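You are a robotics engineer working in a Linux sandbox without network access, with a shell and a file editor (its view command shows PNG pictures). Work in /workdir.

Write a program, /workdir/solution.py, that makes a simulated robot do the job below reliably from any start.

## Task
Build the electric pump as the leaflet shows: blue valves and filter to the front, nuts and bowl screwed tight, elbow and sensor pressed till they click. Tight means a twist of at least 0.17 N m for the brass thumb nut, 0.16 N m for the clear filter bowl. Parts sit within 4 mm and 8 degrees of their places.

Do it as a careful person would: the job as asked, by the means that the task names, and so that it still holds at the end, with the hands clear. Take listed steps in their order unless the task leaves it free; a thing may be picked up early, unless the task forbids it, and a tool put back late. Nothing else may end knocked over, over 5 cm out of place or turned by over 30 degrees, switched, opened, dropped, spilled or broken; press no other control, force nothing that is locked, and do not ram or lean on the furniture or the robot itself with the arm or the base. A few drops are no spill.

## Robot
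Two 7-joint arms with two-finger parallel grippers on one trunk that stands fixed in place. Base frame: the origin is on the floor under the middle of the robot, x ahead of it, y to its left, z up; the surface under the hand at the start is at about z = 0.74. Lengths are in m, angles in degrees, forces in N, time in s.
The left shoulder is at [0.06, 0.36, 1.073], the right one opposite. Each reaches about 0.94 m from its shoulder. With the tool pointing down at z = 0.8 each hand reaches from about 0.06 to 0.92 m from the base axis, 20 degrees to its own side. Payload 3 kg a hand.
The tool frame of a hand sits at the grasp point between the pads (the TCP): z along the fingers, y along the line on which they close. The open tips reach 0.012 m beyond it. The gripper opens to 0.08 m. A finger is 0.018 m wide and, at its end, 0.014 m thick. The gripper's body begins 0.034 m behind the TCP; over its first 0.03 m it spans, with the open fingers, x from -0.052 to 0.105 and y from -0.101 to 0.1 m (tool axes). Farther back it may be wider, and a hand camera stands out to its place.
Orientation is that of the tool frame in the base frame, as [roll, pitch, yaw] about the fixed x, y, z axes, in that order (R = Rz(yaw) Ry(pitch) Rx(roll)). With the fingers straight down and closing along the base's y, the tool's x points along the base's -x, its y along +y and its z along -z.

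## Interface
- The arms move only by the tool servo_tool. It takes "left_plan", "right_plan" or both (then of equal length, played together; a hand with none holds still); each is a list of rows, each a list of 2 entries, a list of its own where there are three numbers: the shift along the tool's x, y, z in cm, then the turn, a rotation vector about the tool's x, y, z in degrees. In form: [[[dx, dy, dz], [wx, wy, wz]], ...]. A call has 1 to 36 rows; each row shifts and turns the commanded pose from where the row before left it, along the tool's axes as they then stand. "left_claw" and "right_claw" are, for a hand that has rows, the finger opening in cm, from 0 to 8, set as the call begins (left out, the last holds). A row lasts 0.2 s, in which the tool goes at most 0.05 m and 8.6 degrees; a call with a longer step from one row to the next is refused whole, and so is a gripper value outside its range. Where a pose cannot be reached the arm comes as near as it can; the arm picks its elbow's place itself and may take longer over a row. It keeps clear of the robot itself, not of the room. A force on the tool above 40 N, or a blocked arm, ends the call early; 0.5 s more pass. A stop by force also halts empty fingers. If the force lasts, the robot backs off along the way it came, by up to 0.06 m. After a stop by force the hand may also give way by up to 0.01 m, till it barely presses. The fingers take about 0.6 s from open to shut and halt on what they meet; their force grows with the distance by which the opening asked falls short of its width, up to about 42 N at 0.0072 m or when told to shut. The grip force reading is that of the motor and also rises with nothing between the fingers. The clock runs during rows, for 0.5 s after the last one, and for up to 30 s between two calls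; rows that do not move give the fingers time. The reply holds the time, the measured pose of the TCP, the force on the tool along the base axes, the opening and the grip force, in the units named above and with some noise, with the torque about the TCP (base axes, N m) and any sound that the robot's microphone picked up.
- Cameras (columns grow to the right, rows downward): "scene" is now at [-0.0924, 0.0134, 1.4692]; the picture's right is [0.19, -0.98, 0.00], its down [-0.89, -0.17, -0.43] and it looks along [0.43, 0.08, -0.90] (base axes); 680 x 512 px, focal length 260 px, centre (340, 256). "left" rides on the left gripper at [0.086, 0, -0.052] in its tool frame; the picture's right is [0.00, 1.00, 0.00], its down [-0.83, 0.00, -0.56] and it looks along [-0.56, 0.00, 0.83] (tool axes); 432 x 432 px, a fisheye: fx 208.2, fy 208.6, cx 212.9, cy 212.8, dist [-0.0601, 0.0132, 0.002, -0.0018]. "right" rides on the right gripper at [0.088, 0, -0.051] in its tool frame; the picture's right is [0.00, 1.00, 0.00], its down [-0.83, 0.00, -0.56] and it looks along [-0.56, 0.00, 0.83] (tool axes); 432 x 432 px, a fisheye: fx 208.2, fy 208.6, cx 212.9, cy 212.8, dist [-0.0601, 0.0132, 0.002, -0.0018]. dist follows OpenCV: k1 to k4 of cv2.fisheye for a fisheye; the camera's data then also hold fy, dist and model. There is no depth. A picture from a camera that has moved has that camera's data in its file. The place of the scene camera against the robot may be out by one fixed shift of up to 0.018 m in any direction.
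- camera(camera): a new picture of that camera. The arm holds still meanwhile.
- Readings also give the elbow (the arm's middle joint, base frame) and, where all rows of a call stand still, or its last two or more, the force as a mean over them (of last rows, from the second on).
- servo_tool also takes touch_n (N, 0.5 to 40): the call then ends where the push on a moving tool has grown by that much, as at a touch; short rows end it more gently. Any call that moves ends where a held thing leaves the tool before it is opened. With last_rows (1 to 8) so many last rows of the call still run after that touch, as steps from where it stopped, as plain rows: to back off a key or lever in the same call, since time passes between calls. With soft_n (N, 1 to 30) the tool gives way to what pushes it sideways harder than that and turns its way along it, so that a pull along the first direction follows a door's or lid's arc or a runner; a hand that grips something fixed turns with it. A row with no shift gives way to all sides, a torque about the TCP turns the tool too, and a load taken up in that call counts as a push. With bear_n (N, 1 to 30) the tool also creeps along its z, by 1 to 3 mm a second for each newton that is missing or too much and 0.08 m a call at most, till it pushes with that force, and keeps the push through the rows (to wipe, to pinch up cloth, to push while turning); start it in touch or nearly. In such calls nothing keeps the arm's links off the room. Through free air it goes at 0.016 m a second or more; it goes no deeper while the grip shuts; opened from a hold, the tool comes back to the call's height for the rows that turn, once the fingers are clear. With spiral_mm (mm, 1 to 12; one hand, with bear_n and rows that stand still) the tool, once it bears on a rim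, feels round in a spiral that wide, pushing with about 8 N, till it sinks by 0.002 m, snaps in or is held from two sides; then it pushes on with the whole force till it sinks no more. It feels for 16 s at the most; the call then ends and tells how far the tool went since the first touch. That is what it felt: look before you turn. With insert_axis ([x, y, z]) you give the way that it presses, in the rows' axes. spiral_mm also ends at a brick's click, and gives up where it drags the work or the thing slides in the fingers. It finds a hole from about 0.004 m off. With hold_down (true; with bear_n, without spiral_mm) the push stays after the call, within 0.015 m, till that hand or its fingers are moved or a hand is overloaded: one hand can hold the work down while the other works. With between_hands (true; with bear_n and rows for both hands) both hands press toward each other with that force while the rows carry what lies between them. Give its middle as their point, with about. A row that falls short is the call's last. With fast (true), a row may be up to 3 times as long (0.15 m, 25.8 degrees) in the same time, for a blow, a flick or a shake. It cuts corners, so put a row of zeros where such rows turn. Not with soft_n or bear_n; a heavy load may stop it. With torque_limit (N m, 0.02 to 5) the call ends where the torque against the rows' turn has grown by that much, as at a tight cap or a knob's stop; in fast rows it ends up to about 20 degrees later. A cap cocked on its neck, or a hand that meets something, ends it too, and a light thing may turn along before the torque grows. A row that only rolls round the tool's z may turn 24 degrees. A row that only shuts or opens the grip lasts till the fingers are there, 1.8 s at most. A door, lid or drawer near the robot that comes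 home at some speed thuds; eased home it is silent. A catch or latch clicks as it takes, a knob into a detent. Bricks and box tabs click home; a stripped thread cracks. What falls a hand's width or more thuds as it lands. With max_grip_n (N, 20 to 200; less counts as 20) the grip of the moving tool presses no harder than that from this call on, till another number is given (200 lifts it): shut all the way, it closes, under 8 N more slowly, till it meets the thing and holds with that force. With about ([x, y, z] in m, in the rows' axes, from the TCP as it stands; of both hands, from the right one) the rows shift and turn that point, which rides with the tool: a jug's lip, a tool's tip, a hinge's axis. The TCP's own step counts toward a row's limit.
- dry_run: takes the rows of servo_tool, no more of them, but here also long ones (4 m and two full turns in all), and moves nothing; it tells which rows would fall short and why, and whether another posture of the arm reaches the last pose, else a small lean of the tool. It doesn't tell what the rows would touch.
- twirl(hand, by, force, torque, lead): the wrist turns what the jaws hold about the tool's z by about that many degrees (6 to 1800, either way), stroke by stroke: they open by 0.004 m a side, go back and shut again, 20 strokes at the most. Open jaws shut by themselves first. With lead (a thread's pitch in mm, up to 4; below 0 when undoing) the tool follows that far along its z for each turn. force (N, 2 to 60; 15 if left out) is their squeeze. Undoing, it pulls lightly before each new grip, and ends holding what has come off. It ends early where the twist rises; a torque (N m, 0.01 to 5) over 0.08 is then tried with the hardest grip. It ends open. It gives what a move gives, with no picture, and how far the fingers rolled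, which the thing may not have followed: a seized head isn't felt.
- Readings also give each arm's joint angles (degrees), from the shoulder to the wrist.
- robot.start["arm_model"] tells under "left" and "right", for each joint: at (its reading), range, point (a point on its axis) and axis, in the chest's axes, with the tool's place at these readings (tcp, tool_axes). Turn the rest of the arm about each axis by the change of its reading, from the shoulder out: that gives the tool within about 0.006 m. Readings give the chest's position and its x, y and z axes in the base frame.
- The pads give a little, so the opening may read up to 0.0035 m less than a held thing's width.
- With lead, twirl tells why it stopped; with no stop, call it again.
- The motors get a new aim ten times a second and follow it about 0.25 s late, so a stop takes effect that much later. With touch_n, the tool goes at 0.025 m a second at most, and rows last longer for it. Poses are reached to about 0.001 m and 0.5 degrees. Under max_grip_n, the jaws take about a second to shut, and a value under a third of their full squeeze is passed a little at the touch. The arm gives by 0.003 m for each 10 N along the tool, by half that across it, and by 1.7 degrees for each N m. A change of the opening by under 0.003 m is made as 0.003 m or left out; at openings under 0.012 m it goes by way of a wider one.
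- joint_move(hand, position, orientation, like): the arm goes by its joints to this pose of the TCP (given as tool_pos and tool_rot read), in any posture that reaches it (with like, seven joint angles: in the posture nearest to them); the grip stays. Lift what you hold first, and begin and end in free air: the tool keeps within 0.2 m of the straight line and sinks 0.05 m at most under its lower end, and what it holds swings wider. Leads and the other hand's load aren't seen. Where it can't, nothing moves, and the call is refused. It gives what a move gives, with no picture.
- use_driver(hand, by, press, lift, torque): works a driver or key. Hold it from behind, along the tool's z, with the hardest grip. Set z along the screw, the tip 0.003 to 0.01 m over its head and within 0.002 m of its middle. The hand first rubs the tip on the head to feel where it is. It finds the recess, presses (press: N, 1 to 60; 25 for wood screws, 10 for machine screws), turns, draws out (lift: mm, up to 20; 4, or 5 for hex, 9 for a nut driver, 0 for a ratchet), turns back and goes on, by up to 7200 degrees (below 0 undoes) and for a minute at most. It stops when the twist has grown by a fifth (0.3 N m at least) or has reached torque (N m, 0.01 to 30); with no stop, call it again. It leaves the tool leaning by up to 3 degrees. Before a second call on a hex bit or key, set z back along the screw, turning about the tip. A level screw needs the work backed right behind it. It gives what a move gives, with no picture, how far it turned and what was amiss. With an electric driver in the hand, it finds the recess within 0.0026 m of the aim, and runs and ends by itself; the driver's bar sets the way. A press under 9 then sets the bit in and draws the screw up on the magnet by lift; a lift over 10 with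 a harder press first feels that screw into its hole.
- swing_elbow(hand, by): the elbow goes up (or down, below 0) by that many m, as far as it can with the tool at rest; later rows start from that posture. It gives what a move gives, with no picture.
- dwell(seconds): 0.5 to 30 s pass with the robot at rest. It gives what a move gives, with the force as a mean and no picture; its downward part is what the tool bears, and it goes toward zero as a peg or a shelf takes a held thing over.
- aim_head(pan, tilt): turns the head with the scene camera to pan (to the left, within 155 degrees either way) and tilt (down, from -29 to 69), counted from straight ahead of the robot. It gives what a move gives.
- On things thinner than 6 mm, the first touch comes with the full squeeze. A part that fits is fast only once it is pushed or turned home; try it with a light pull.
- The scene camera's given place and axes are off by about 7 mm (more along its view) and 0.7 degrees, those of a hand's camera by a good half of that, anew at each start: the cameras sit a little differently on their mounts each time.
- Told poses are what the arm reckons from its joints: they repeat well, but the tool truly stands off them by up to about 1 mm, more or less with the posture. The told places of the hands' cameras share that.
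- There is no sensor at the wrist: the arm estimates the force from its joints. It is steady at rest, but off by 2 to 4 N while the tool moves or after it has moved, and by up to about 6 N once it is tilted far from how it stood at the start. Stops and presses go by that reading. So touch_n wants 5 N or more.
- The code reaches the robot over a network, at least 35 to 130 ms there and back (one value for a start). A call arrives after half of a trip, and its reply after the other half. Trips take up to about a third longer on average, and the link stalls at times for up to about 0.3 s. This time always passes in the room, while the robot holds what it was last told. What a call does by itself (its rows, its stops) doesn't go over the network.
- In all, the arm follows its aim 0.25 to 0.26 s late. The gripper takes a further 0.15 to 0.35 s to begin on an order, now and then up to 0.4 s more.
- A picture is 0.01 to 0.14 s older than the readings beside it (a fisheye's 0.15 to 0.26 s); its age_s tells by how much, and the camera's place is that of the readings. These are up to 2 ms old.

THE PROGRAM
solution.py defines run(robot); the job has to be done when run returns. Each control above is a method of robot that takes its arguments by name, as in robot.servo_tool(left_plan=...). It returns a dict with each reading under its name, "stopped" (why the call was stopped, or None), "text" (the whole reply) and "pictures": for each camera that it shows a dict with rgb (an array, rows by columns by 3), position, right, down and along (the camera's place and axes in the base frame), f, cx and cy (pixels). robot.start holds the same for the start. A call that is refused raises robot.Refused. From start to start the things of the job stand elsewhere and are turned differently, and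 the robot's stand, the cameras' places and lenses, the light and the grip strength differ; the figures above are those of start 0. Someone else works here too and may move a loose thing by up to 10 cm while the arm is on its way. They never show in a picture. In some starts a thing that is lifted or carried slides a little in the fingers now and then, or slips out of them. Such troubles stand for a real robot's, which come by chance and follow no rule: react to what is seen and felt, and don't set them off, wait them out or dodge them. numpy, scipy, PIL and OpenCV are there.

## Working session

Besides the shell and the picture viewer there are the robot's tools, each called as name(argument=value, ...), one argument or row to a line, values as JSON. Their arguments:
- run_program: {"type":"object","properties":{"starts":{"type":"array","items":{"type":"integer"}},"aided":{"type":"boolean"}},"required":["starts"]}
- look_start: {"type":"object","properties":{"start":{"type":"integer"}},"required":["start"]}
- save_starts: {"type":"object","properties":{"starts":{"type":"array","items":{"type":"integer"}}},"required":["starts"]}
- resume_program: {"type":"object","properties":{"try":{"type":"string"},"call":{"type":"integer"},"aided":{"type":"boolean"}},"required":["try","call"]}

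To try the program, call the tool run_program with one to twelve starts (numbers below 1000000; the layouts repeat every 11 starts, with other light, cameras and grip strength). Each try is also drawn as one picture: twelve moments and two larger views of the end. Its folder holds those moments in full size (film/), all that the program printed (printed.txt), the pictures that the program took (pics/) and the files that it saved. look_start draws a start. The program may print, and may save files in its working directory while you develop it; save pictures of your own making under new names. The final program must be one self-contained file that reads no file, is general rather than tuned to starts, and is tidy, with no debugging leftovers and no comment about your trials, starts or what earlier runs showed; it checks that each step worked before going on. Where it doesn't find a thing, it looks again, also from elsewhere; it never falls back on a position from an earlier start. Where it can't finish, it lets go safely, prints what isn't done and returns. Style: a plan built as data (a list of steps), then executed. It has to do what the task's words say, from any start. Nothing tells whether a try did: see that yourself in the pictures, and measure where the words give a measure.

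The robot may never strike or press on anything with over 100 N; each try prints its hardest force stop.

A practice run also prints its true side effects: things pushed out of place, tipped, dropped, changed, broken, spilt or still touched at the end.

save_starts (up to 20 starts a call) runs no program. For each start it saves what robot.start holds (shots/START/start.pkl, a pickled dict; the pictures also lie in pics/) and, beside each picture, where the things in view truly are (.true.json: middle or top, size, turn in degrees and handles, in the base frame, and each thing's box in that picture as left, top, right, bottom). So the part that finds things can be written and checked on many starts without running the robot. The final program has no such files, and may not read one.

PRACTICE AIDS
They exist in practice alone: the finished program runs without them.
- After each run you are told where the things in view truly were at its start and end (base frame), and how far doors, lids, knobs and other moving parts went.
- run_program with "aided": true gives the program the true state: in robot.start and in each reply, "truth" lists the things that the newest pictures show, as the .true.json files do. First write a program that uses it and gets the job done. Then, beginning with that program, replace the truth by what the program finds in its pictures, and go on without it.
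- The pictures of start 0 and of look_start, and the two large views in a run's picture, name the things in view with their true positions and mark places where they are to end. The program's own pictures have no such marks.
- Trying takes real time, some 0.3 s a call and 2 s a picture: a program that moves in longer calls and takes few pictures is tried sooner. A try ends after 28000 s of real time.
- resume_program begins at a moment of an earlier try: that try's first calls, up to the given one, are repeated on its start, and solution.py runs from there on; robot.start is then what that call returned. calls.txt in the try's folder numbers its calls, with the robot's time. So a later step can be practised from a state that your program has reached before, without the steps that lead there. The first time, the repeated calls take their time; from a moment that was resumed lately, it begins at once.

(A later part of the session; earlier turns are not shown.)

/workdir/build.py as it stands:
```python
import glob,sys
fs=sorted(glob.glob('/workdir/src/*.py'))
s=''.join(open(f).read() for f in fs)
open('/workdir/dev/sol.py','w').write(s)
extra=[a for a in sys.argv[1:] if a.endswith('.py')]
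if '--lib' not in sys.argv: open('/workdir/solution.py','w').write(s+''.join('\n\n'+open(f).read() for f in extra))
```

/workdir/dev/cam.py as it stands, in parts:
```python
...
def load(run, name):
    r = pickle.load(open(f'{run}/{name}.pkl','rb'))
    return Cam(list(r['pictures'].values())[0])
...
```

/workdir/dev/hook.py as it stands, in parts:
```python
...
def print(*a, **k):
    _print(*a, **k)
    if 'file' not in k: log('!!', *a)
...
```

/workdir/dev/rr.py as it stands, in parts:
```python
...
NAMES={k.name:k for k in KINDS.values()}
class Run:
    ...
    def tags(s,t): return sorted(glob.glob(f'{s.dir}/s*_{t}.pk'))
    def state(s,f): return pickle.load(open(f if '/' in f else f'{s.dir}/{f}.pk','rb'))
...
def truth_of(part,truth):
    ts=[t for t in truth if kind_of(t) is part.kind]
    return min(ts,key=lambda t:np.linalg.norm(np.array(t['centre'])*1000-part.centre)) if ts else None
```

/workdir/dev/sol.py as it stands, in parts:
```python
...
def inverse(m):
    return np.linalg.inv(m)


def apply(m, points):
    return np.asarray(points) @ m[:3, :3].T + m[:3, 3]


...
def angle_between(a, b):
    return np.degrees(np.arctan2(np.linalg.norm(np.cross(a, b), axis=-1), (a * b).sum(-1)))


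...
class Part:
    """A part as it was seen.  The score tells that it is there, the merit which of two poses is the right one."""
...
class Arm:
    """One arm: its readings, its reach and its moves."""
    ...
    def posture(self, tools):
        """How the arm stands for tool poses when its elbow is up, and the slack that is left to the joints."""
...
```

```bash
cd /workdir; cat src/b_models.py | sed -n '1,156p'
```

```text
# ---------------------------------------------------------------- the kit

# How the materials look: mean, spread and correlation of lightness, redness and blueness (log scale).
COLOURS = [
    ("wood", (4.38, 0.36, -0.47), (0.241, 0.036, 0.057), (-0.2, 0.2, -0.6)),
    ("wood", (4.73, 0.33, -0.41), (0.166, 0.034, 0.046), (0.0, 0.0, -0.3)),
    ("mat", (4.79, -0.16, -0.12), (0.223, 0.022, 0.018), (0.0, -0.1, 0.1)),
    ("brass", (4.36, 0.25, -0.81), (0.306, 0.115, 0.229), (-0.3, 0.4, -0.8)),
    ("brass", (5.00, 0.16, -0.64), (0.231, 0.107, 0.209), (-0.3, 0.2, -0.9)),
    ("orange", (4.42, 0.61, -0.76), (0.286, 0.084, 0.181), (-0.3, 0.4, -0.8)),
    ("orange", (4.86, 0.54, -0.52), (0.180, 0.060, 0.090), (-0.3, 0.5, -0.5)),
    ("steel", (4.64, 0.09, -0.10), (0.267, 0.033, 0.039), (-0.2, 0.4, -0.5)),
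    ("grey", (4.28, 0.12, -0.12), (0.377, 0.076, 0.081), (-0.5, 0.5, -0.9)),
    ("grey", (4.54, 0.04, -0.05), (0.226, 0.022, 0.024), (0.0, 0.1, -0.1)),
    ("black", (3.59, 0.07, -0.07), (0.235, 0.033, 0.029), (-0.1, 0.1, 0.2)),
    ("black", (3.61, 0.02, -0.14), (0.429, 0.132, 0.075), (-0.5, 0.2, -0.7)),
    ("cream", (4.96, 0.13, -0.29), (0.242, 0.025, 0.031), (-0.1, 0.3, -0.2)),
    ("cream", (4.60, 0.18, -0.31), (0.393, 0.074, 0.097), (-0.5, 0.6, -0.7)),
    ("white", (5.00, 0.04, -0.10), (0.315, 0.054, 0.029), (0.4, 0.3, -0.1)),
    ("clear", (4.91, -0.02, -0.06), (0.191, 0.044, 0.040), (0.0, 0.1, -0.7)),
    ("clear", (4.70, -0.05, -0.08), (0.258, 0.037, 0.029), (0.4, 0.5, 0.4)),
    ("blue", (4.28, -0.32, 0.40), (0.342, 0.101, 0.072), (0.7, -0.3, -0.7)),
    ("blue", (4.36, -0.24, 0.18), (0.331, 0.063, 0.105), (0.5, -0.3, -0.7)),
    ("red", (4.24, 0.86, -0.14), (0.335, 0.133, 0.047), (-0.4, 0.5, -0.1)),
    ("red", (4.34, 0.42, -0.13), (0.350, 0.215, 0.031), (-0.3, 0.4, -0.3)),
    ("green", (4.23, -0.59, -0.53), (0.297, 0.146, 0.118), (0.5, 0.2, 0.7)),
    ("board", (4.59, 0.19, -0.31), (0.307, 0.044, 0.059), (-0.4, 0.3, -0.8)),
    ("motor", (3.96, -0.19, 0.12), (0.283, 0.095, 0.081), (-0.1, 0.4, -0.8)),
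    ("gauze", (4.49, -0.07, -0.12), (0.258, 0.043, 0.032), (0.4, 0.3, 0.3)),
    ("chrome", (4.67, 0.25, -0.12), (0.275, 0.112, 0.049), (-0.3, 0.5, -0.6)),
    ("chrome", (4.24, 0.33, -0.33), (0.286, 0.052, 0.119), (-0.3, 0.6, -0.6)),
    ("seal", (4.69, 0.31, -0.11), (0.274, 0.089, 0.050), (-0.6, 0.6, -0.7)),
    ("paper", (4.92, 0.09, -0.13), (0.301, 0.031, 0.040), (-0.3, 0.4, -0.5)),
]
PAINTS = list(dict.fromkeys(row[0] for row in COLOURS))
BACKGROUND = {"wood": 0.4, "mat": 0.25, "paper": 0.06}

STUDS = [(-42, 0), (42, 0)]
SIDEWAYS = turn(Y, 90)


@dataclass(frozen=True)
class Hold:
    """Where the pads may close on a part: a stretch of its z, seen along the closing line."""
    width: float
    z: tuple
    at: tuple = (0, 0)
    closing: tuple = None
    length: float = 0
    cost: float = 0


@dataclass(frozen=True, eq=False)
class Kind:
    """A kind of part.  Its z points up as it sits in the pump, with the foot at zero."""
    name: str
    shape: Shape
    paints: tuple
    holds: tuple
    rests: tuple
    turns: int = 0
    two_faced: bool = False


def slab(height, paint):
    return [block(104, 56, 0, height, paint, corner=6, step=3)] + [d for at in STUDS for d in bore(3.3, 0, height, at)]


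def tilts(*angles):
    return tuple((a, 0) for a in angles)


def valve(paint):
    shape = Shape(cylinder(3.4, 0, 6.4, paint, step=1.2), cylinder(7.6, 6.4, 8.4, paint, step=1.2),
                  cylinder(6.2, 8.4, 16.6, paint, step=1.2))
    return Kind(paint + " valve", shape, (paint,), (Hold(12.4, (8.4, 16.6)), Hold(15.2, (6.4, 8.4), cost=5)), tilts(0, 101, 180))


HUB = Kind("hub", Shape(cylinder(13.2, 0, 2.8, "brass"), cylinder(10.4, 2.8, 16.5, "brass"), *bore(4.4, 0, 16.5)),
           ("brass",), (Hold(20.8, (7.5, 16.5)),), tilts(0, 101, 180, 30))
BEARING = Kind("bearing", Shape(cylinder(17.5, 0, 10.8, "chrome", step=1.5),
                                *[disc(r, z, paint, under=z == 0) for z in (0, 10.8)
                                  for r, paint in ((15.4, "seal"), (13.3, "chrome"), (11, None))]),
               ("seal", "chrome"), (Hold(35, (0, 10.8)),), tilts(0, 90, 20), two_faced=True)
HOUSING = Kind("housing", Shape(*slab(19.7, "grey"), *bore(19.7, 0, 19.7)),
               ("grey",), (Hold(56, (0, 19.7), closing=(90,), length=90),), tilts(0, 90), 2, True)
DIAPHRAGM = Kind("diaphragm", Shape(*slab(4.8, "black"), *bore(8.4, 0, 4.8, (-16, 0)), *bore(8.4, 0, 4.8, (16, 0))),
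                 ("black",), (Hold(56, (0, 4.8), closing=(90,), length=90),), tilts(0), 2, True)
PISTON = Kind("piston", Shape(cylinder(7.6, 0, 5, "orange"), cylinder(11.9, 5, 14.6, "orange")),
              ("orange",), (Hold(24, (5, 14.6)),), tilts(0, 90, 180, 49, 20))
PLATE = Kind("valve plate", Shape(*slab(17.8, "cream"),
                                  *[disc(r, 17.8, paint, (x, y)) for x in (-16, 16)
                                    for y, ring in ((-12, "blue"), (12, "red")) for r, paint in ((9, ring), (3.5, None))],
                                  *[disc(13, 0, at=(x, 0), under=True) for x in (-16, 16)]),
             ("cream", "blue", "red"), (Hold(56, (0, 17.8), closing=(90,), length=90),), tilts(0, 180, 90, -90), 1)
BLUE_VALVE, RED_VALVE = valve("blue"), valve("red")
BARB = shift(0, -48, 10) @ inverse(SIDEWAYS)
HEAD = Kind("pump head", Shape(*slab(19.8, "black"), cylinder(11, 19.8, 26.8, "black"), disc(6.3, 26.8),
                               cylinder(14, 0, 27.4, "black", (0, 41)), disc(13.9, 27.4, "red", (0, 41)),
                               disc(9.3, 27.4, None, (0, 41)),
                               cylinder(21.3, 0, 23, "black", (0, -48)), cylinder(17.2, 23, 31.3, "black", (0, -48)),
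                               disc(13.3, 31.3, at=(0, -48)),
                               cylinder(7, 21.5, 26, "blue", frame=BARB), cylinder(5, 26, 41.5, "black", frame=BARB)),
            ("black",), (Hold(56, (0, 19.8), (36, 0), (90,), 20),), tilts(0, 177), 1)
NUT = Kind("thumb nut", Shape(cylinder(7.3, 0, 5, "brass"), cylinder(12.5, 5, 14.6, "brass"), *bore(3.2, 0, 14.6)),
           ("brass",), (Hold(25, (5, 14.6)),), tilts(0, 90, 180, 44, 20))
FILTER = Kind("filter", Shape(cylinder(12.8, 0, 35.8, "gauze"),
                              *[disc(r, z, paint, under=z == 0) for z in (0, 35.8)
                                for r, paint in ((12.75, "white"), (10.4, None))]),
              ("white", "gauze"), (Hold(25, (16, 35.8)), Hold(25, (8, 28), cost=1)), tilts(0, 90), two_faced=True)
BOWL = Kind("bowl", Shape(cylinder(21.3, 0, 8, "gauze"), cylinder(21.5, 8, 35.3, "clear", lines="ts"), disc(18, 0, under=True)),
            ("clear",), (Hold(43, (16, 35.3)), Hold(43, (9, 27), cost=1)), tilts(0, 90, 180))
SPOUT = shift(0, 0, 30.5) @ SIDEWAYS
ELBOW = Kind("elbow", Shape(cylinder(7.5, 0, 14, "white"), cylinder(11.1, 14, 38.8, "white"),
                            cylinder(7, 12, 16, "red", frame=SPOUT), cylinder(5.5, 16, 32, "white", frame=SPOUT)),
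             ("white",), (Hold(22.2, (14, 38.8), closing=(90, 75, 105)), Hold(22.2, (14, 23), closing=(0,), cost=3),
                          Hold(44, (26, 35), (10.8, 0), (10, -10), cost=2)), ((0, 0), (90, -10), (-90, 10), (180, 0)), 1)
SENSOR = Kind("sensor", Shape(cylinder(5.7, 0, 8, "brass"), cylinder(12.9, 8, 27.5, "green"),
                              *[block(5, 0.8, 27.5, 34, "brass", (0, y), step=0.6, lines="ts", firm=False) for y in (-5, 5)]),
              ("green",), (Hold(26, (8, 27.5), closing=tuple(range(0, 180, 30))),),
              ((0, 0), (90, 0), (90, 45), (90, 90), (90, 135), (180, 0), (42, 0), (42, 90)), 2)


# ---------------------------------------------------------------- the work place

# The motor stand.  Its frame is the pump's: origin on the motor plate, x to the right, y to the back.
STAND = Shape(block(103, 55.5, -4, 0, "steel", step=3), cylinder(3.8, 0, 14, "steel", lines="s"),
              *[cylinder(2.8, 0, 79.5, "steel", at, lines="s") for at in STUDS],
              cylinder(30, -80, -4, "motor", step=4, lines="bs"), block(140, 84, -100, -80, "board", step=4),
              *[disc(4, -80, "steel", (x, y)) for x in (-60, 60) for y in (-32, 32)])
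STAND_HEIGHT = 101
TABLE_HEIGHT = 740
MAT_SIZE = (270, 310)
MAT_HEIGHT = 8
CUPS = [(7, 8, (x, -120)) for x in (-100, -45, 10, 65)] + [(11.5, 15, (100, -60)), (9, 8, (100, 5))]
CUP_FLOOR, RAILS = MAT_HEIGHT + 1.5, (-60, 110, MAT_HEIGHT + 8)
MAT = Shape(block(*MAT_SIZE, 0, MAT_HEIGHT, "mat", step=8, lines="t"),
            *[cylinder(r, MAT_HEIGHT, MAT_HEIGHT + h, None, at, lines="") for r, h, at in CUPS],
            *[block(4, 60, MAT_HEIGHT, MAT_HEIGHT + 8, None, (x, 110), lines="") for x in (-90, -30)])
LEAFLET = Shape(block(428, 303, -2, 0, "paper", (0, 151.5), frame=turn(X, 60), step=8, lines="t"))
LEAFLET_ROOM = Shape(*[block(440, 204 - 5 * k, 0, 8.7 * (k + 1), None, (0, 98 + 2.5 * k), step=200) for k in range(32)])


def finger_pads(opening):
    return Shape(*[block(16.6, 8.15, -7, 8.3, "black", (0, side * (opening / 2 + 4)), step=1.2) for side in (1, -1)])


@functools.cache
def hand_screen(opening):
    """What a hand hides from its own camera."""
    parts = [block(length, outer - inner, z0, z1, None, (0, side * (opening + inner + outer) / 2), step=50)
             for length, inner, outer, z0, z1 in ((18, 0, 15, -8, 9.5), (22, 3, 26, -36, -8)) for side in (1, -1)]
    return Shape(*parts, block(40, 210, -120, -33, None, step=50))
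```

```bash
cd /workdir; sed -n '92,100p' runs/024_start447/log.txt | cut -c1-200; echo; sed -n '41,52p' runs/024_start449/log.txt | cut -c1-200; echo; sed -n '134,160p' runs/024_start442/log.txt | cut -c1-200; echo;  sed -n '148,162p' runs/024_start445/log.txt | cut -c1-200; grep -h "held w" runs/024*/log.txt | awk '{print $4}' | tr -d w | awk '$1<16' | sort -n | tr '\n' ' '
```

```text
253 607s     joint  z 1378.4 w 15.6 [-0.4 -1.7  0.1]   
257 613s   saw blue valve 0.72 moved 2 e[ 1.7 -0.9  0.2] tilt 0/0
261 621s     servo  z 774.1 w 10.3 [0.2 0.4 2.5] the force on the tool passed its limit at 40 N (the readings are from after the   
264 627s   held w10.3 before e[ 1.1 -1.4 -0.4] tilt 0/3 after e[ 1.1 -1.4 -0.4] tilt 0/3
267 631s     servo  z 908.5 w 10.3 [ 1.7 -0.1  2.5] TOUCH  
268 635s     servo {'bear_n': 10, 'spiral_mm': 4} z 901.8 w 10.3 [2.1 1.3 3.1] it sank and bears again, or is held from two sides  
268 635s   in -0.5
273 641s   inspect 0.71 [-1.4 -0.3  0. ] -91 e[0.  0.7 0.4] tilt 0/0
273 641s == pump head, filter socket to the front cpu 111

110 267s take diaphragm [  28. -116.] left c9 0 0 (0, 0, 19.8)
114 275s   saw diaphragm 0.90 moved 2 e[-0.  -0.3  0.4] tilt 0/0 yaw 0
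118 283s     SHUT 0.0705 56
118 283s     servo  z 752.3 w 70.5 [-3.   0.5  3.3] the force on the tool passed its limit at 40 N (the readings are from after the   
120 287s !! diaphragm on the housing: the fingers missed the diaphragm
120 287s take diaphragm [  28. -118.] right c10 0 0 (0, 0, 19.8)
121 292s     JOINTS left [ 122.   49. -156.  107.   21.  118.  -32.]
122 298s     JOINTS left [  0. -40.  -0. 109.   0. 111.   0.]
122 298s     joint  z 1378.3 w 73.5 [-0.6  1.6  1.7]   
126 305s   saw diaphragm 0.93 moved 2 e[ 0.7 -0.8  0.4] tilt 0/0 yaw 0
131 316s     servo  z 774.8 w 37.5 [-0.7 -0.1 -0.4] the held thing left the tool  
138 325s   FOUND diaphragm [  29. -119.] 0.96 e[-0.3 -1.6  0.4] tilt 0/0 yaw -0

319 1532s   saw diaphragm 0.89 moved 1 e[ 1.5 -0.4  0.8] tilt 0/0 yaw -0
322 1540s     servo  z 757.4 w 79.8 [0.8 0.5 2.8] TOUCH  
323 1548s     servo {'bear_n': 5} z 757.1 w 79.0 [-6.5 -0.4  8. ]   
324 1550s take diaphragm [ 68. -96.] left c9 0 0 (0, 0, 19.8)
328 1557s   saw diaphragm 0.90 moved 7 e[0.8 0.  0.8] tilt 0/0 yaw -0
332 1566s     servo  z 752.5 w 55.3 [-0.2 -0.5 -0.1] the force on the tool passed its limit at 40 N (the readings are from after the   
335 1574s   held w57.3 before e[103.4  71.  199.5] tilt 0/0 yaw 90 after e[103.4  71.  199.5] tilt 0/0 yaw 90
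338 1583s   in 3.0
343 1589s   inspect 0.41 [ 0.1 -0.7 -4.1] -90 e[103.2  70.1 117.5] tilt 1/0 yaw 90
349 1597s   FOUND diaphragm [  71. -103.] 0.92 e[ 0.  -0.4  0.8] tilt 0/0 yaw 0
349 1597s !! diaphragm on the housing: the diaphragm did not stay in its seat
349 1597s take diaphragm [  71. -103.] left c11 0 0 (0, 0, 19.8)
353 1605s   saw diaphragm 0.91 moved 1 e[ 0.7 -0.1  0.8] tilt 0/0 yaw 0
360 1622s   held w55.0 before e[0.4 0.6 4.2] tilt 0/3 yaw -0 after e[0.5 1.2 0.3] tilt 3/3 yaw -0
363 1630s     servo  z 901.4 w 55.0 [0.3 1.7 0.9] TOUCH  
364 1650s     servo {'bear_n': 10, 'spiral_mm': 4} z 877.0 w 55.0 [ 2.3 -4.   8.3]   
364 1650s   in -0.3
369 1656s   inspect 0.88 [-0.4 -0.1  0. ] -91 e[0.7 0.7 0.6] tilt 0/0 yaw -1
369 1656s == left piston cpu 3301
369 1656s take piston [199. -40.] left c5 0 0 (-16, 0, 20.6)
373 1666s   saw piston 0.81 moved 1 e[-0.1 -0.2  0.7] tilt 0/0
380 1681s   held w22.2 before e[0.4 0.2 0.4] tilt 0/0 after e[0.4 0.2 0.4] tilt 0/0
383 1686s     servo  z 880.5 w 22.2 [0.8 1.  1. ] TOUCH  
383 1686s   in -0.3
388 1691s   inspect 0.85 [-0.6 -0.3  0. ] -89 e[-0.5 -0.5  0.3] tilt 0/0
388 1691s == right piston cpu 3306
388 1691s take piston [ 445. -110.] right c11 0 0 to [  76. -116.]

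409 1340s   held w21.1 before e[-0.5 -1.  -0.2] tilt 0/0 yaw 0 after e[-0.5 -1.  -0.2] tilt 0/0 yaw 0
412 1344s     servo  z 947.1 w 21.1 [0.4 1.  1. ] TOUCH  
413 1347s     servo {'bear_n': 10, 'spiral_mm': 4} z 936.5 w 21.1 [-1.4  0.8  1.6] it sank and bears again, or is held from two sides  
413 1347s   in 1.2
418 1352s   inspect 0.54 [ 1.5 -0.7  0. ] -89 e[ 0.8 -0.5 -1.6] tilt 0/0 yaw 2
424 1364s     servo {'bear_n': 20} z 936.1 w 21.1 [-3.6 -2.4 19.9]   
425 1366s     servo {'bear_n': 30} z 933.8 w 21.1 [-6.5 -3.5 27.5]  snap 
427 1369s     servo  z 925.7 w 27.2 [-1.5  0.8  0.4] the force on the tool passed its limit at 40 N (the readings are from after the   
428 1369s   inspect 0.54 [1.5 1.7 0. ] -90 e[-0.2  1.9 -0.6] tilt 0/0 yaw -0
428 1369s == sensor in the middle port cpu 171
428 1369s take sensor [368.  28.] right c4 0 0 (0, 0, 62.8)
432 1385s   saw sensor 0.73 moved 1 e[ 1.1 -1.2  1. ] tilt 0/0 yaw -2
439 1404s   held w25.0 before e[-1.   0.2  0.1] tilt 0/2 yaw -2 after e[-1.   0.2  0.1] tilt 0/2 yaw -2
442 1409s     servo  z 936.2 w 25.0 [-1.7 -0.6 -0.2] TOUCH  
443 1416s     servo {'bear_n': 10, 'spiral_mm': 4} z 936.3 w 24.6 [ 1.7  1.3 -0.2] it sank and bears again, or is held from two sides  
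9.9 9.9 10.1 10.1 10.1 10.2 10.2 10.3 10.3 10.3 10.3 10.4 10.4 10.4 10.4 10.4 10.4 10.5 10.5 10.5 10.5 10.5 10.5 10.5 10.6 10.6 10.6 10.6 10.6 10.6 10.6 10.6 10.6 10.6 10.6 10.6 10.7 10.8 10.8 10.9 11.8 12.0 12.7 13.5 13.8 
```

```bash
cd /workdir; cat dev/util.py; cat src/d_room.py
```

```text
import pickle, numpy as np, cv2, glob, json
from sol import *
def save(name, rgb): cv2.imwrite(f'/workdir/pics/{name}.png', np.ascontiguousarray(rgb[...,::-1]))
def grid(ims, cols):
    ims=list(ims)
    while len(ims)%cols: ims.append(np.zeros_like(ims[0]))
    return np.vstack([np.hstack(ims[i:i+cols]) for i in range(0,len(ims),cols)])
EYES={}
def eye_of(run,h):
    k=(run.rstrip('/').split('start')[-1],h)
    if k not in EYES:
        EYES[k]=Eye()
        try: EYES[k].fix,EYES[k].cast=pickle.load(open(f'/workdir/dev/cal/{k[0]}.pk','rb'))[h]
        except (OSError,KeyError): pass
    return EYES[k]
def loadpic(run,name):
    r=pickle.load(open(f'{run}/{name}.pkl','rb')); h,d=list(r['pictures'].items())[0]; st=r.get('state'); tool=None; op=0
    if st and h!='scene':
        tool=shift(np.array(st[h+'_tool_pos'])*1000); tool[:3,:3]=Rotation.from_euler('xyz',st[h+'_tool_rot'],degrees=True).as_matrix(); op=st[h+'_width']*1000
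    p=Picture(d,eye_of(run,h),tool,op); p.hand=h; p.truth=r.get('truth'); p.name=name
    return p
np.set_printoptions(precision=2,suppress=True,linewidth=200)
KINDS = {'hub': HUB, 'bearing': BEARING, 'housing': HOUSING, 'diaphragm': DIAPHRAGM, 'piston': PISTON, 'plate': PLATE, 'blue': BLUE_VALVE, 'red': RED_VALVE,
         'head': HEAD, 'nut': NUT, 'gauze': FILTER, 'bowl': BOWL, 'elbow': ELBOW, 'sensor': SENSOR}
def kind_of(t): return next((k for n, k in KINDS.items() if n in t['name'].split()), None)
def pose_of(t):
    k = kind_of(t); return shift(np.array(t['centre']) * 1000) @ turn(Z, t['yaw']) @ shift(-k.shape.centre)
STANDS={0:(494.1,160),7:(494.1,160),10:(494,160),2:(744,110),3:(694,110),5:(694,110),9:(694,110),4:(644.1,159.2),6:(594.1,160),8:(444,210),1:(744,210)}
def survey(s): return [loadpic(f'../runs/013_start{s}',n) for n in 'L0 L1 L2 L3 L4 L5 R0 R1 R2 R3 R4 R5'.split()]
def zoom(p,centre,size,n=300,items=(),gam=0.7,text=None):
    t=np.array(centre,float); c=p.camera[:3,3]; d=unit(t-c); a=np.cross(d,Z)
    if np.linalg.norm(a)<0.2: a=np.cross(d,X)
    a=unit(a); b=np.cross(d,a); i,j=np.meshgrid(*[(np.arange(n)-n/2+.5)*size/n]*2)
    im=cv2.remap(p.rgb,p.project(t+i[...,None]*a+j[...,None]*b).astype(np.float32),None,cv2.INTER_CUBIC)
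    im=(255*(im/255.)**gam).astype(np.uint8)
    for k,(shape,pose) in enumerate(items):
        P=apply(pose,p.outline(shape,inverse(p.camera)@pose)[0])-c; P=P*(((t-c)@d)/(P@d))[:,None]+c-t
        for x,y in zip(P@a*n/size+n/2-.5,P@b*n/size+n/2-.5): cv2.circle(im,(int(x*16),int(y*16)),12,[(255,0,255),(0,255,255)][k%2],-1,cv2.LINE_AA,4)
    if text: cv2.putText(im,text,(2,12),0,0.42,(255,255,0),1,cv2.LINE_AA)
    return im
def draw(p,items,scale=1.5):
    im=cv2.resize(p.rgb,None,fx=scale,fy=scale,interpolation=cv2.INTER_CUBIC)
    for shape,pose in items:
        for x,y in (p.outline(shape,inverse(p.camera)@pose)[1]+.5)*scale-.5: cv2.circle(im,(int(x*16),int(y*16)),10,(255,0,255),-1,cv2.LINE_AA,4)
    return im[::-1,::-1].copy() if p.dist is not None else im


# ---------------------------------------------------------------- room for the hands

def loft(step, *sections):
    """Points on the skin of a body that runs through rectangles (z, x0, x1, y0, y1)."""
    def through(a, b):
        return np.linspace(a, b, int(np.ceil((b - a) / step)) + 1)

    sections, points = np.array(sections, float), []
    levels = through(sections[0, 0], sections[-1, 0])
    for z in levels:
        x0, x1, y0, y1 = (np.interp(z, sections[:, 0], column) for column in sections.T[1:])
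        points += [(x, y, z) for x in through(x0, x1) for y in through(y0, y1)
                   if z in levels[[0, -1]] or x in (x0, x1) or y in (y0, y1)]
    return np.array(points)


def tube(radius, a, b):
    """Points on the skin of a cylinder between two points."""
    way = np.subtract(b, a)
    skin = cylinder(radius, 0, np.linalg.norm(way), None, step=10, lines="bt")
    return apply(shift(a) @ swing(Z, way), np.vstack([skin.skin[:, :3], skin.edges[:, :3]]))


FINGER_TIP, PAD_MIDDLE, PAD_HALF, WIDEST = 12.2, 3, 8.5, 80
FINGER = loft(3, (-34, -10.5, 10.5, 6, 25), (-21, -10, 10, 4, 24.5), (-5, -9, 9, 0, 14.3), (FINGER_TIP, -9, 9, 0, 14))
PALM = np.vstack([loft(5, (-105, -23, 23, -104, 104), (-72, -21, 21, -104, 104), (-61, -19, 19, -102, 102),
                       (-38, -18, 18, -101, 101), (-34, -16, 16, -100, 100)),
                  loft(5, (-105, -32, 32, -65, 65), (-80, -30, 30, -45, 45), (-72, -25, 25, -45, 45)),
                  loft(8, (-142, -24, 24, 40, 95), (-105, -24, 24, 40, 95)),
                  loft(5, (-88, -53, -22, -17.5, 17.5), (-44.5, -53, -22, -17.5, 17.5)),
                  loft(5, (-105, 32, 109, -15, 15), (-80, 32, 109, -15, 15), (-73, 58, 108, -15, 15),
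                       (-59, 76, 107, -15, 15), (-50, 88, 104, -15, 15))])
WRIST = np.vstack([tube(46, (88, 0, -82), (88, 0, 106)), tube(50, (0, -48, 0), (0, 124, 0))])
SLEEVE = np.vstack([tube(40, (0, 84, 0), (-220, 50, 0)), tube(56, (-150, 0, 0), (-400, 0, 0))])


def fingers(opening):
    return np.vstack([(FINGER + (0, opening / 2, 0)) * (1, side, 1) for side in (1, -1)])


def hand(*openings):
    return np.vstack([PALM] + [fingers(min(opening, WIDEST)) for opening in openings])


def outposts(opening):
    """A few outer points of the hand, for a quick first test."""
    tips = [(x, side * (opening / 2 + y), z) for x in (-9, 9) for y in (0, 14) for z in (-6, FINGER_TIP) for side in (1, -1)]
    palm = [(x, y, z) for x, z in ((-16, -34), (16, -34), (-19, -61), (19, -61)) for y in range(-100, 101, 40)]
    return np.array(tips + palm + [(x, y, z) for x, z in ((-53, -44.5), (-42, -44.5), (106, -50)) for y in (-17, 17)], float)


# The table's front edge, the walls and the place of the other kit, in the pump's frame.
TABLE_FRONT, BACK_WALL = -195, 252
FURNITURE = Shape(block(1400, 40, -STAND_HEIGHT, 900, None, (0, BACK_WALL + 20), step=500),
                  block(40, 600, -STAND_HEIGHT, 900, None, (-615, 0), step=500),
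                  block(200, 600, -STAND_HEIGHT, 30, None, (660, 100), step=500))


class Terrain:
    """A height map of the bench.  What is clear of it stays clear on the way straight up."""

    CORNER, SIZE = np.array([-620, -260]), np.array([1320, 540])
    MARGINS = (1, 2, 3, 5, 8, 14)

    def __init__(self, pump, things):
        self.frame = shift(*-self.CORNER, pump[2, 3]) @ inverse(pump)
        self.table = pump[2, 3] - STAND_HEIGHT
        tops = []
        for shape, pose in [(FURNITURE, pump)] + things:
            for solid in shape.solids:
                corners = apply(self.frame @ pose, solid.corners)
                tops.append((corners[:, 2].max(), corners[:, :2]))
        heights = np.full(self.SIZE[::-1], self.table, np.float32)
        heights[:TABLE_FRONT - self.CORNER[1]] -= 30
        for top, outline in sorted(tops, key=lambda t: t[0]):
            cv2.fillConvexPoly(heights, cv2.convexHull(np.rint(outline * 16).astype(np.int32)), float(top), shift=4)
        self.maps = {0: heights}
        for margin in range(1, self.MARGINS[-1] + 1):
            heights = cv2.dilate(heights, cv2.getStructuringElement(cv2.MORPH_CROSS if margin % 2 else cv2.MORPH_RECT, (3, 3)))
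            if margin in self.MARGINS:
                self.maps[margin] = heights

    def cell(self, points):
        cell = np.clip(points[..., :2] + 0.5, 0, self.SIZE - 1).astype(int)
        return cell[..., 1], cell[..., 0]

    def over(self, points, margin):
        """How high points in the map's frame are above all that lies within the margin of them."""
        return points[..., 2] - self.maps[margin][self.cell(points)]

    def height(self, points, margin=0):
        """The height of the map at the points."""
        return self.maps[margin][self.cell(apply(self.frame, points))]

    def level_radius(self, points):
        """How far round the points the map stays at one height."""
        level = cv2.morphologyEx(self.maps[0], cv2.MORPH_GRADIENT, np.ones((3, 3))) < 1
        return cv2.distanceTransform(np.uint8(level), cv2.DIST_L2, 3)[self.cell(apply(self.frame, points))]

    def room(self, points, pose=np.eye(4)):
        """The widest margin that all the points keep."""
        points = apply(self.frame @ pose, points)
        for margin in self.MARGINS[::-1]:
            points = points[self.over(points, margin) < margin]
            if not len(points):
                return margin
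        return 0

    def keeps(self, margin, points, pose=np.eye(4)):
        """Which of the points keep the margin."""
        return self.over(apply(self.frame @ pose, points), margin) >= margin

    def hits(self, points, pose):
        return self.over(apply(self.frame @ pose, points), 0).min() < -1

    def may_fit(self, points, poses):
        poses = (self.frame @ poses).astype(np.float32)
        points = points.astype(np.float32) @ poses[:, :3, :3].transpose(0, 2, 1) + poses[:, None, :3, 3]
        return self.over(points, 1).min(1) >= 1
```

```bash
cd /workdir; grep -n "" runs/024_start448/log.txt | sed -n '/left red valve/,$p' | head -34 | cut -c1-230; echo; grep -n "" runs/024_start443/log.txt | sed -n '/== right blue valve/,$p' | head -50 | cut -c1-200
```

```text
54:174 390s == left red valve cpu 90
55:174 390s take red valve [ 316. -115.] left c4 0 0 (-16, 12, 36.7)
56:176 404s     JOINTS left [-61. -42. 116. 129.  57.  46.  15.]
57:178 406s     JOINTS left [-58. -45. 120. 125.  58.  47.  22.]
58:179 406s   saw red valve 0.73 moved 3 e[-0.7 -0.3  1.7] tilt 1/0
59:180 407s     JOINTS left [-58. -45. 119. 125.  59.  46.  22.]
60:181 410s     JOINTS left [-61. -48. 124. 124.  63.  43.  19.]
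61:182 412s     JOINTS left [-63. -50. 126. 123.  65.  42.  18.]
62:183 414s     JOINTS left [-63. -50. 126. 123.  65.  42.  18.]
63:184 415s     JOINTS left [-60. -48. 123. 124.  62.  44.  19.]
64:187 424s   held w9.9 before e[-0.3  0.   0.8] tilt 0/1 after e[-0.3  0.   0.8] tilt 0/1
65:190 428s     servo  z 901.7 w 9.9 [-0.8  0.8 -0.5] TOUCH  
66:191 435s     servo {'bear_n': 10, 'spiral_mm': 4} z 901.4 w 10.4 [ 1.4  0.9 -1.1] it sank and bears again, or is held from two sides  
67:191 435s   in 2.3
68:196 440s   inspect 0.65 [-0.2  1.5  0. ] -91 e[ 1.6  1.2 -1. ] tilt 0/0
69:196 440s == right red valve cpu 96
70:196 440s take red valve [ 181. -125.] right c4 10 10 (16, 12, 36.7)
71:201 453s   saw red valve 0.70 moved 3 e[ 1.6 -1.3 -0.4] tilt 101/101
72:201 453s !! right red valve: the red valve lies otherwise than it seemed
73:201 453s take red valve [ 183. -122.] right c30 21 21 to [   4. -108.]
74:205 460s   saw red valve 0.69 moved 0 e[ 1.8 -1.3 -0.4] tilt 101/101
75:212 475s   held w13.5 before e[ 0.7 -0.3 -1.6] tilt 101/101 after e[ 0.7 -0.3 -1.6] tilt 101/101
76:215 481s     servo  z 755.6 w 13.5 [0.6 0.9 1.3] TOUCH  
77:217 485s take red valve [   5. -115.] right c17 11 90 (-16, -12, 36.7)
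78:221 496s   saw red valve 0.59 moved 1 e[-0.4 -0.6 -0.4] tilt 101/101
79:229 514s   held w10.4 before e[ 0.6 -0.4 -0.3] tilt 0/1 after e[ 0.6 -0.4 -0.3] tilt 0/1
80:232 518s     servo  z 901.0 w 10.4 [-1.6  2.8 -0.6] TOUCH  
81:233 521s     servo {'bear_n': 10, 'spiral_mm': 4} z 895.9 w 10.4 [-2.1  2.3 -0.6] it sank and bears again, or is held from two sides  
82:233 521s   in 1.4
83:238 528s   inspect 0.67 [1.2 0.1 0. ] -91 e[ 1.  -0.2 -1. ] tilt 0/0
84:238 528s take red valve [-16. -12.] right c4 0 0 (16, 12, 36.7)
85:239 531s     servo  z 965.6 w 16.4 [-1.2  2.7 -2.2]    REACH row 2 (row 2: the arm would meet the other arm; short by 0.022 m and 6
86:240 532s     servo  z 965.6 w 16.4 [-1.3  2.6 -1.9]    REACH row 1 (row 1: the arm would meet the other arm; short by 0.004 m and 0
87:241 533s     servo  z 965.6 w 16.4 [-1.1  2.7 -1.9]    REACH row 2 (row 2: the arm would meet the other arm; short by 0.022 m and 6

120:322 814s == right blue valve cpu 197
121:322 814s take blue valve [ 250. -140.] left c16 11 90 (16, -12, 36.7)
122:326 820s   saw blue valve 0.58 moved 4 e[-1.5  0.3  1.5] tilt 104/101
123:334 839s   held w9.9 before e[-2.8 -1.5 -0.3] tilt 0/4 after e[-2.8 -1.5 -0.3] tilt 0/4
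124:337 843s     servo  z 902.7 w 9.9 [-0.2 -0.7 -2.2] TOUCH  
125:338 848s     servo {'bear_n': 10, 'spiral_mm': 4} z 898.7 w 0.0 [ 2.5 -2.  -2.8] the held thing left the tool thud 
126:345 862s !! right blue valve: the blue valve slipped out of the fingers
127:345 862s SEARCH blue valve
128:402 966s !! Stopped: no blue valve is to be found.  Not done: right blue valve; pump head, filter socket to the front; left thumb nut; right thumb nut; filter in its socket; bowl over the filter; 
129:406 974s   mat [0.1 0.2] 0.0
130:407 978s     JOINTS right [-117.   52.  155.  107.  -23.  119.   35.]
131:408 983s     JOINTS right [  0. -40.   0. 109.  -0. 111.  -0.]
132:408 983s     joint  z 1377.5 w 80.0 [ 1.  -0.7 -1.5]   
133:408 983s end cpu 223 mem ['217732']
```

```bash
cd /workdir; export OMP_NUM_THREADS=1 OPENBLAS_NUM_THREADS=1; python3 build.py --lib; cd dev; cat > t_x.py <<'E'
from rr import *
import mock
r=Run('024_start448')
for n in (229,236,237,238):
    if n in r.meta: m=r.meta[n]; print(n,m['hand'],m['tool'][:3,3],'z',m['tool'][:3,2],'x',m['tool'][:3,0])
import pickle
st=pickle.load(open(glob.glob('/workdir/shots/*/start.pkl')[0],'rb'))
class R: start=st
a=Arm(R,'right')
for n in (229,235,238):
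    if n in r.meta: print(a.posture(r.meta[n]['tool']))
E
python3 t_x.py; sed -n '84,110p' ../runs/024_start448/log.txt | cut -c1-300; ls ../runs/024_start448/film
```

```text
229 right [421.9 229.1 918.2] z [ 0.94 -0.34  0.01] x [-0.  0.  1.]
236 right [422.4 228.7 950.5] z [ 0.94 -0.34  0.01] x [-0.01  0.    1.  ]
238 right [362.9 197.3 965.7] z [ 0.94 -0.34  0.01] x [-0.01 -0.    1.  ]
Posture(slack=np.float64(34.179559008303), wrist=array([206.48, 242.72, 981.47]), outward=array([ 0.23,  0.64, -0.73]), forearm=array([ 0.16,  0.66, -0.73]), elbow=array([ 130.42,  -70.21, 1206.37]), twist=np.float64(42.97185023877594))
Posture(slack=np.float64(38.01391975800169), wrist=array([ 147.98,  213.92, 1029.93]), outward=array([ 0.23,  0.61, -0.76]), forearm=array([ 0.1 ,  0.65, -0.75]), elbow=array([ 100.16,  -97.96, 1263.89]), twist=np.float64(40.5704471657717))
238 528s take red valve [-16. -12.] right c4 0 0 (16, 12, 36.7)
239 531s     servo  z 965.6 w 16.4 [-1.2  2.7 -2.2]    REACH row 2 (row 2: the arm would meet the other arm; short by 0.022 m and 6
240 532s     servo  z 965.6 w 16.4 [-1.3  2.6 -1.9]    REACH row 1 (row 1: the arm would meet the other arm; short by 0.004 m and 0
241 533s     servo  z 965.6 w 16.4 [-1.1  2.7 -1.9]    REACH row 2 (row 2: the arm would meet the other arm; short by 0.022 m and 6
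242 534s     servo  z 965.6 w 16.4 [-1.2  2.5 -2. ]    REACH row 1 (row 1: the arm would meet the other arm; short by 0.004 m and 0
243 536s     servo  z 965.6 w 30.4 [-1.2  2.7 -2. ]    REACH row 2 (row 2: the arm would meet the other arm; short by 0.003 m and 6
244 536s     servo  z 965.6 w 30.4 [-1.2  2.5 -2. ]    REACH row 1 (row 1: the arm would meet the other arm; short by 0.004 m and 0
245 538s     servo  z 966.2 w 30.4 [-1.2  1.9 -1. ]    REACH row 3 (row 3: the arm would meet the other arm; short by 0.003 m and 5
246 539s     servo  z 966.2 w 30.4 [-1.4  2.1 -0.6]    REACH row 1 (row 1: the arm would meet the other arm; short by 0.004 m and 0
247 540s     servo  z 966.2 w 30.4 [-1.   2.  -0.6]    REACH row 2 (row 2: the arm would meet the other arm; short by 0.002 m and 6
248 541s     servo  z 966.2 w 30.4 [-1.1  2.1 -0.4]    REACH row 1 (row 1: the arm would meet the other arm; short by 0.004 m and 0
249 542s     servo  z 966.2 w 30.4 [-1.1  2.2 -0.6]    REACH row 2 (row 2: the arm would meet the other arm; short by 0.002 m and 6
250 543s     servo  z 966.2 w 30.4 [-1.2  2.1 -0.5]    REACH row 1 (row 1: the arm would meet the other arm; short by 0.004 m and 0
251 544s     servo  z 966.2 w 30.4 [-1.3  2.  -0.8]    REACH row 2 (row 2: the arm would meet the other arm; short by 0.003 m and 6
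252 545s     servo  z 966.2 w 30.4 [-1.1  2.1 -0.4]    REACH row 1 (row 1: the arm would meet the other arm; short by 0.004 m and 0
252 545s !! right red valve: the hand did not arrive: the arm fell short
252 545s take red valve [-16. -12.] right c4 0 0 (16, 12, 36.7)
253 548s     servo  z 966.2 w 30.4 [-1.3  2.1 -0.6]    REACH row 2 (row 2: the arm would meet the other arm; short by 0.004 m and 6
254 548s     servo  z 966.2 w 30.4 [-1.2  2.  -0.7]    REACH row 1 (row 1: the arm would meet the other arm; short by 0.004 m and 0
255 550s     servo  z 966.2 w 30.4 [-1.4  1.8 -0.7]    REACH row 2 (row 2: the arm would meet the other arm; short by 0.003 m and 6
256 550s     servo  z 966.2 w 30.4 [-1.3  2.  -0.6]    REACH row 1 (row 1: the arm would meet the other arm; short by 0.004 m and 0
257 552s     servo  z 966.2 w 30.4 [-1.2  2.2 -0.7]    REACH row 2 (row 2: the arm would meet the other arm; short by 0.005 m and 6
258 552s     servo  z 966.2 w 30.4 [-1.3  2.1 -0.5]    REACH row 1 (row 1: the arm would meet the other arm; short by 0.004 m and 0
259 554s     servo  z 966.2 w 30.4 [-1.3  1.9 -0.7]    REACH row 2 (row 2: the arm would meet the other arm; short by 0.005 m and 6
260 554s     servo  z 966.2 w 30.4 [-1.3  2.1 -0.6]    REACH row 1 (row 1: the arm would meet the other arm; short by 0.004 m and 0
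261 556s     servo  z 966.2 w 30.4 [-1.   2.  -0.6]    REACH row 2 (row 2: the arm would meet the other arm; short by 0.022 m and 6
262 556s     servo  z 966.2 w 30.4 [-1.1  2.  -0.7]    REACH row 1 (row 1: the arm would meet the other arm; short by 0.004 m and 0
00_0s.png
01_38s.png
02_89s.png
03_141s.png
04_208s.png
05_262s.png
06_366s.png
07_459s.png
08_632s.png
09_863s.png
10_959s.png
11_1090s.png
```

View /workdir/runs/024_start448/film.png

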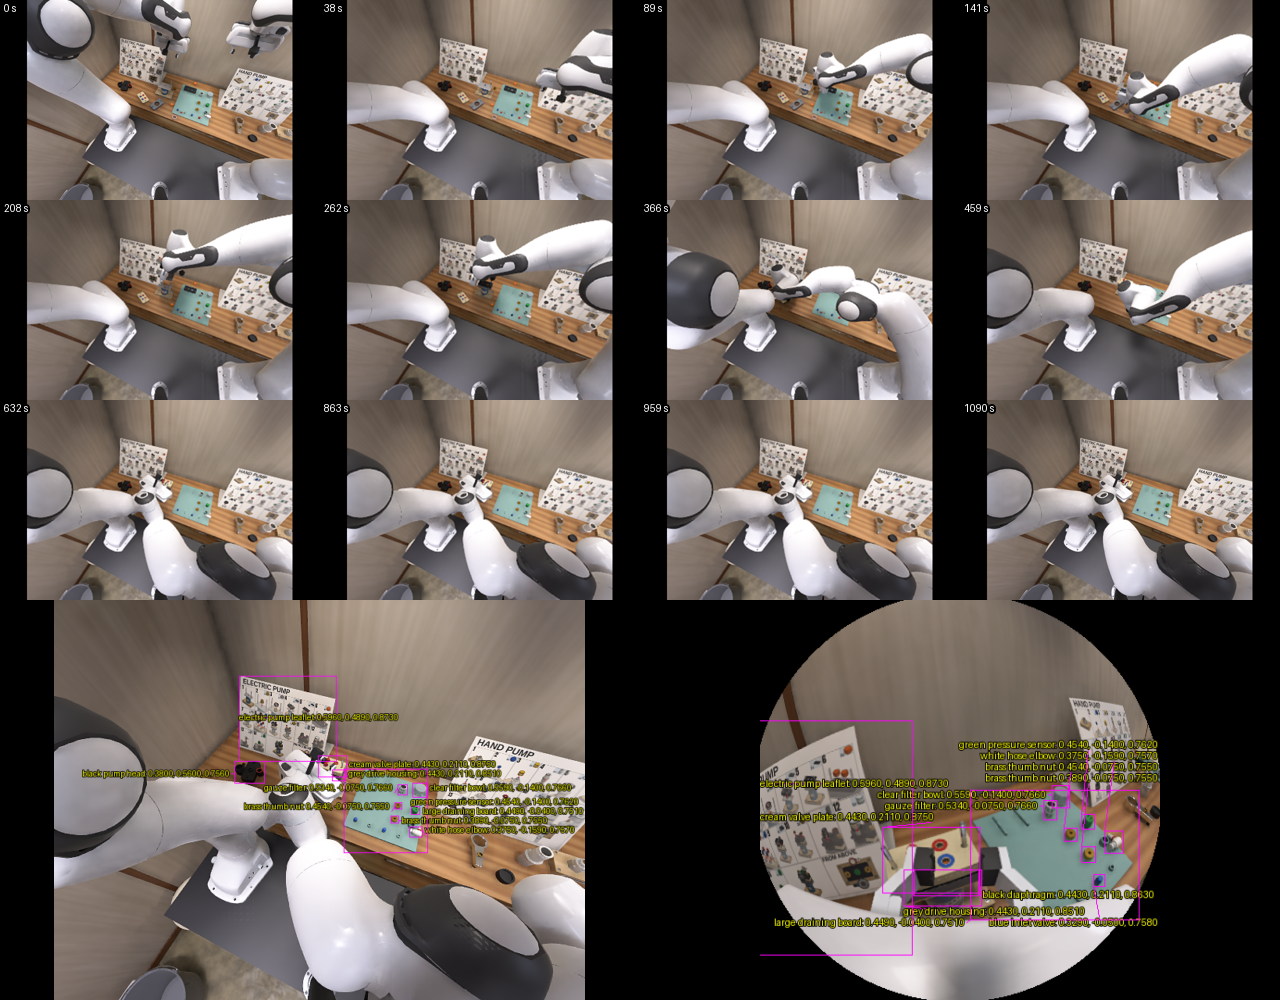

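```bash
cd /workdir; export OMP_NUM_THREADS=1 OPENBLAS_NUM_THREADS=1; cd dev; cat > t_x.py <<'E'
from rr import *
for d in sorted(glob.glob('/workdir/runs/02[14]_start*')):
    try: r=Run(os.path.basename(d))
    except Exception as e: continue
    for f in r.tags('held'):
        st=r.state(f)
        if 'valve' not in st['kind'] or 'plate' in st['kind']: continue
        n=st['pics'][0]; m=r.meta[n]; k=NAMES[st['kind']]; held=st['held']
        lean=angle_between(held[:3,2],-Z)
        if lean<30: continue
        part=Part(k,m['tool']@held); t=truth_of(part,m['truth'])
        c=apply(inverse(m['tool']),np.array(t['centre'])*1000)
        print(d[-12:],n,'lean %.0f'%lean,'w %.1f'%m['opening'],'believed',apply(held,k.shape.centre),'cap',apply(held,(0,0,12.5)),'true',c)
E
python3 t_x.py
```

```text
021_start429 308 lean 90 w 10.2 believed [-10.01  -0.04  11.11] cap [-5.81 -0.05 11.06] true [-10.55   0.22  10.21]
021_start432 326 lean 90 w 10.5 believed [-9.28  0.01 10.56] cap [-5.08  0.01 10.49] true [-8.84 -0.47 12.39]
021_start433 283 lean 80 w 13.3 believed [-2.54  0.01  9.55] cap [-6.69  0.01  8.87] true [-2.02 -0.84 10.14]
021_start433 358 lean 90 w 13.3 believed [ 5.6  -0.02 10.41] cap [ 9.8  -0.03 10.33] true [6.51 0.28 8.69]
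021_start433 375 lean 90 w 10.5 believed [-9.94 -0.04 11.32] cap [-5.74 -0.06 11.28] true [-9.09 -0.49 10.78]
021_start433 415 lean 140 w 13.3 believed [-2.59  0.04 12.26] cap [ 0.14  0.05 15.44] true [-1.41 -0.24 12.65]
021_start433 432 lean 90 w 10.5 believed [-9.65  0.03 10.19] cap [-5.45  0.04 10.13] true [-8.91 -0.31  9.79]
021_start435 274 lean 100 w 13.5 believed [-4.32  0.02  8.45] cap [-0.18  0.04  9.12] true [-3.67 -1.22  6.87]
021_start435 291 lean 90 w 10.5 believed [-10.2   -0.03  10.06] cap [-6.   -0.04 10.02] true [-12.49  -0.23  10.95]
021_start438 246 lean 100 w 13.6 believed [-3.71  0.02  9.15] cap [0.44 0.04 9.81] true [-4.06  0.49  8.68]
021_start438 263 lean 90 w 10.5 believed [-9.94 -0.01 11.3 ] cap [-5.74 -0.01 11.24] true [-8.86  0.42 10.43]
024_start440 260 lean 90 w 10.4 believed [-10.04   0.02  10.49] cap [-5.84  0.04 10.44] true [-8.8  -0.   10.93]
024_start443 334 lean 90 w 9.9 believed [-9.98 -0.02 11.38] cap [-5.78 -0.03 11.3 ] true [-9.66  0.11 14.54]
024_start446 214 lean 80 w 10.4 believed [-9.43  0.   12.01] cap [-5.3   0.   11.23] true [-9.03  0.25  6.26]
024_start448 212 lean 80 w 13.5 believed [-2.89  0.03  9.56] cap [-7.04  0.05  8.88] true [-2.94 -0.3   7.87]
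024_start448 229 lean 90 w 10.4 believed [-9.58  0.01 10.22] cap [-5.38  0.02 10.19] true [-9.26 -0.18  9.55]
024_start449 256 lean 100 w 13.8 believed [-4.25  0.    8.31] cap [-0.11  0.01  9.  ] true [-3.31  0.21  8.65]
024_start449 273 lean 90 w 10.5 believed [-9.52 -0.02 11.13] cap [-5.32 -0.03 11.06] true [-9.34  0.27 11.1 ]
```

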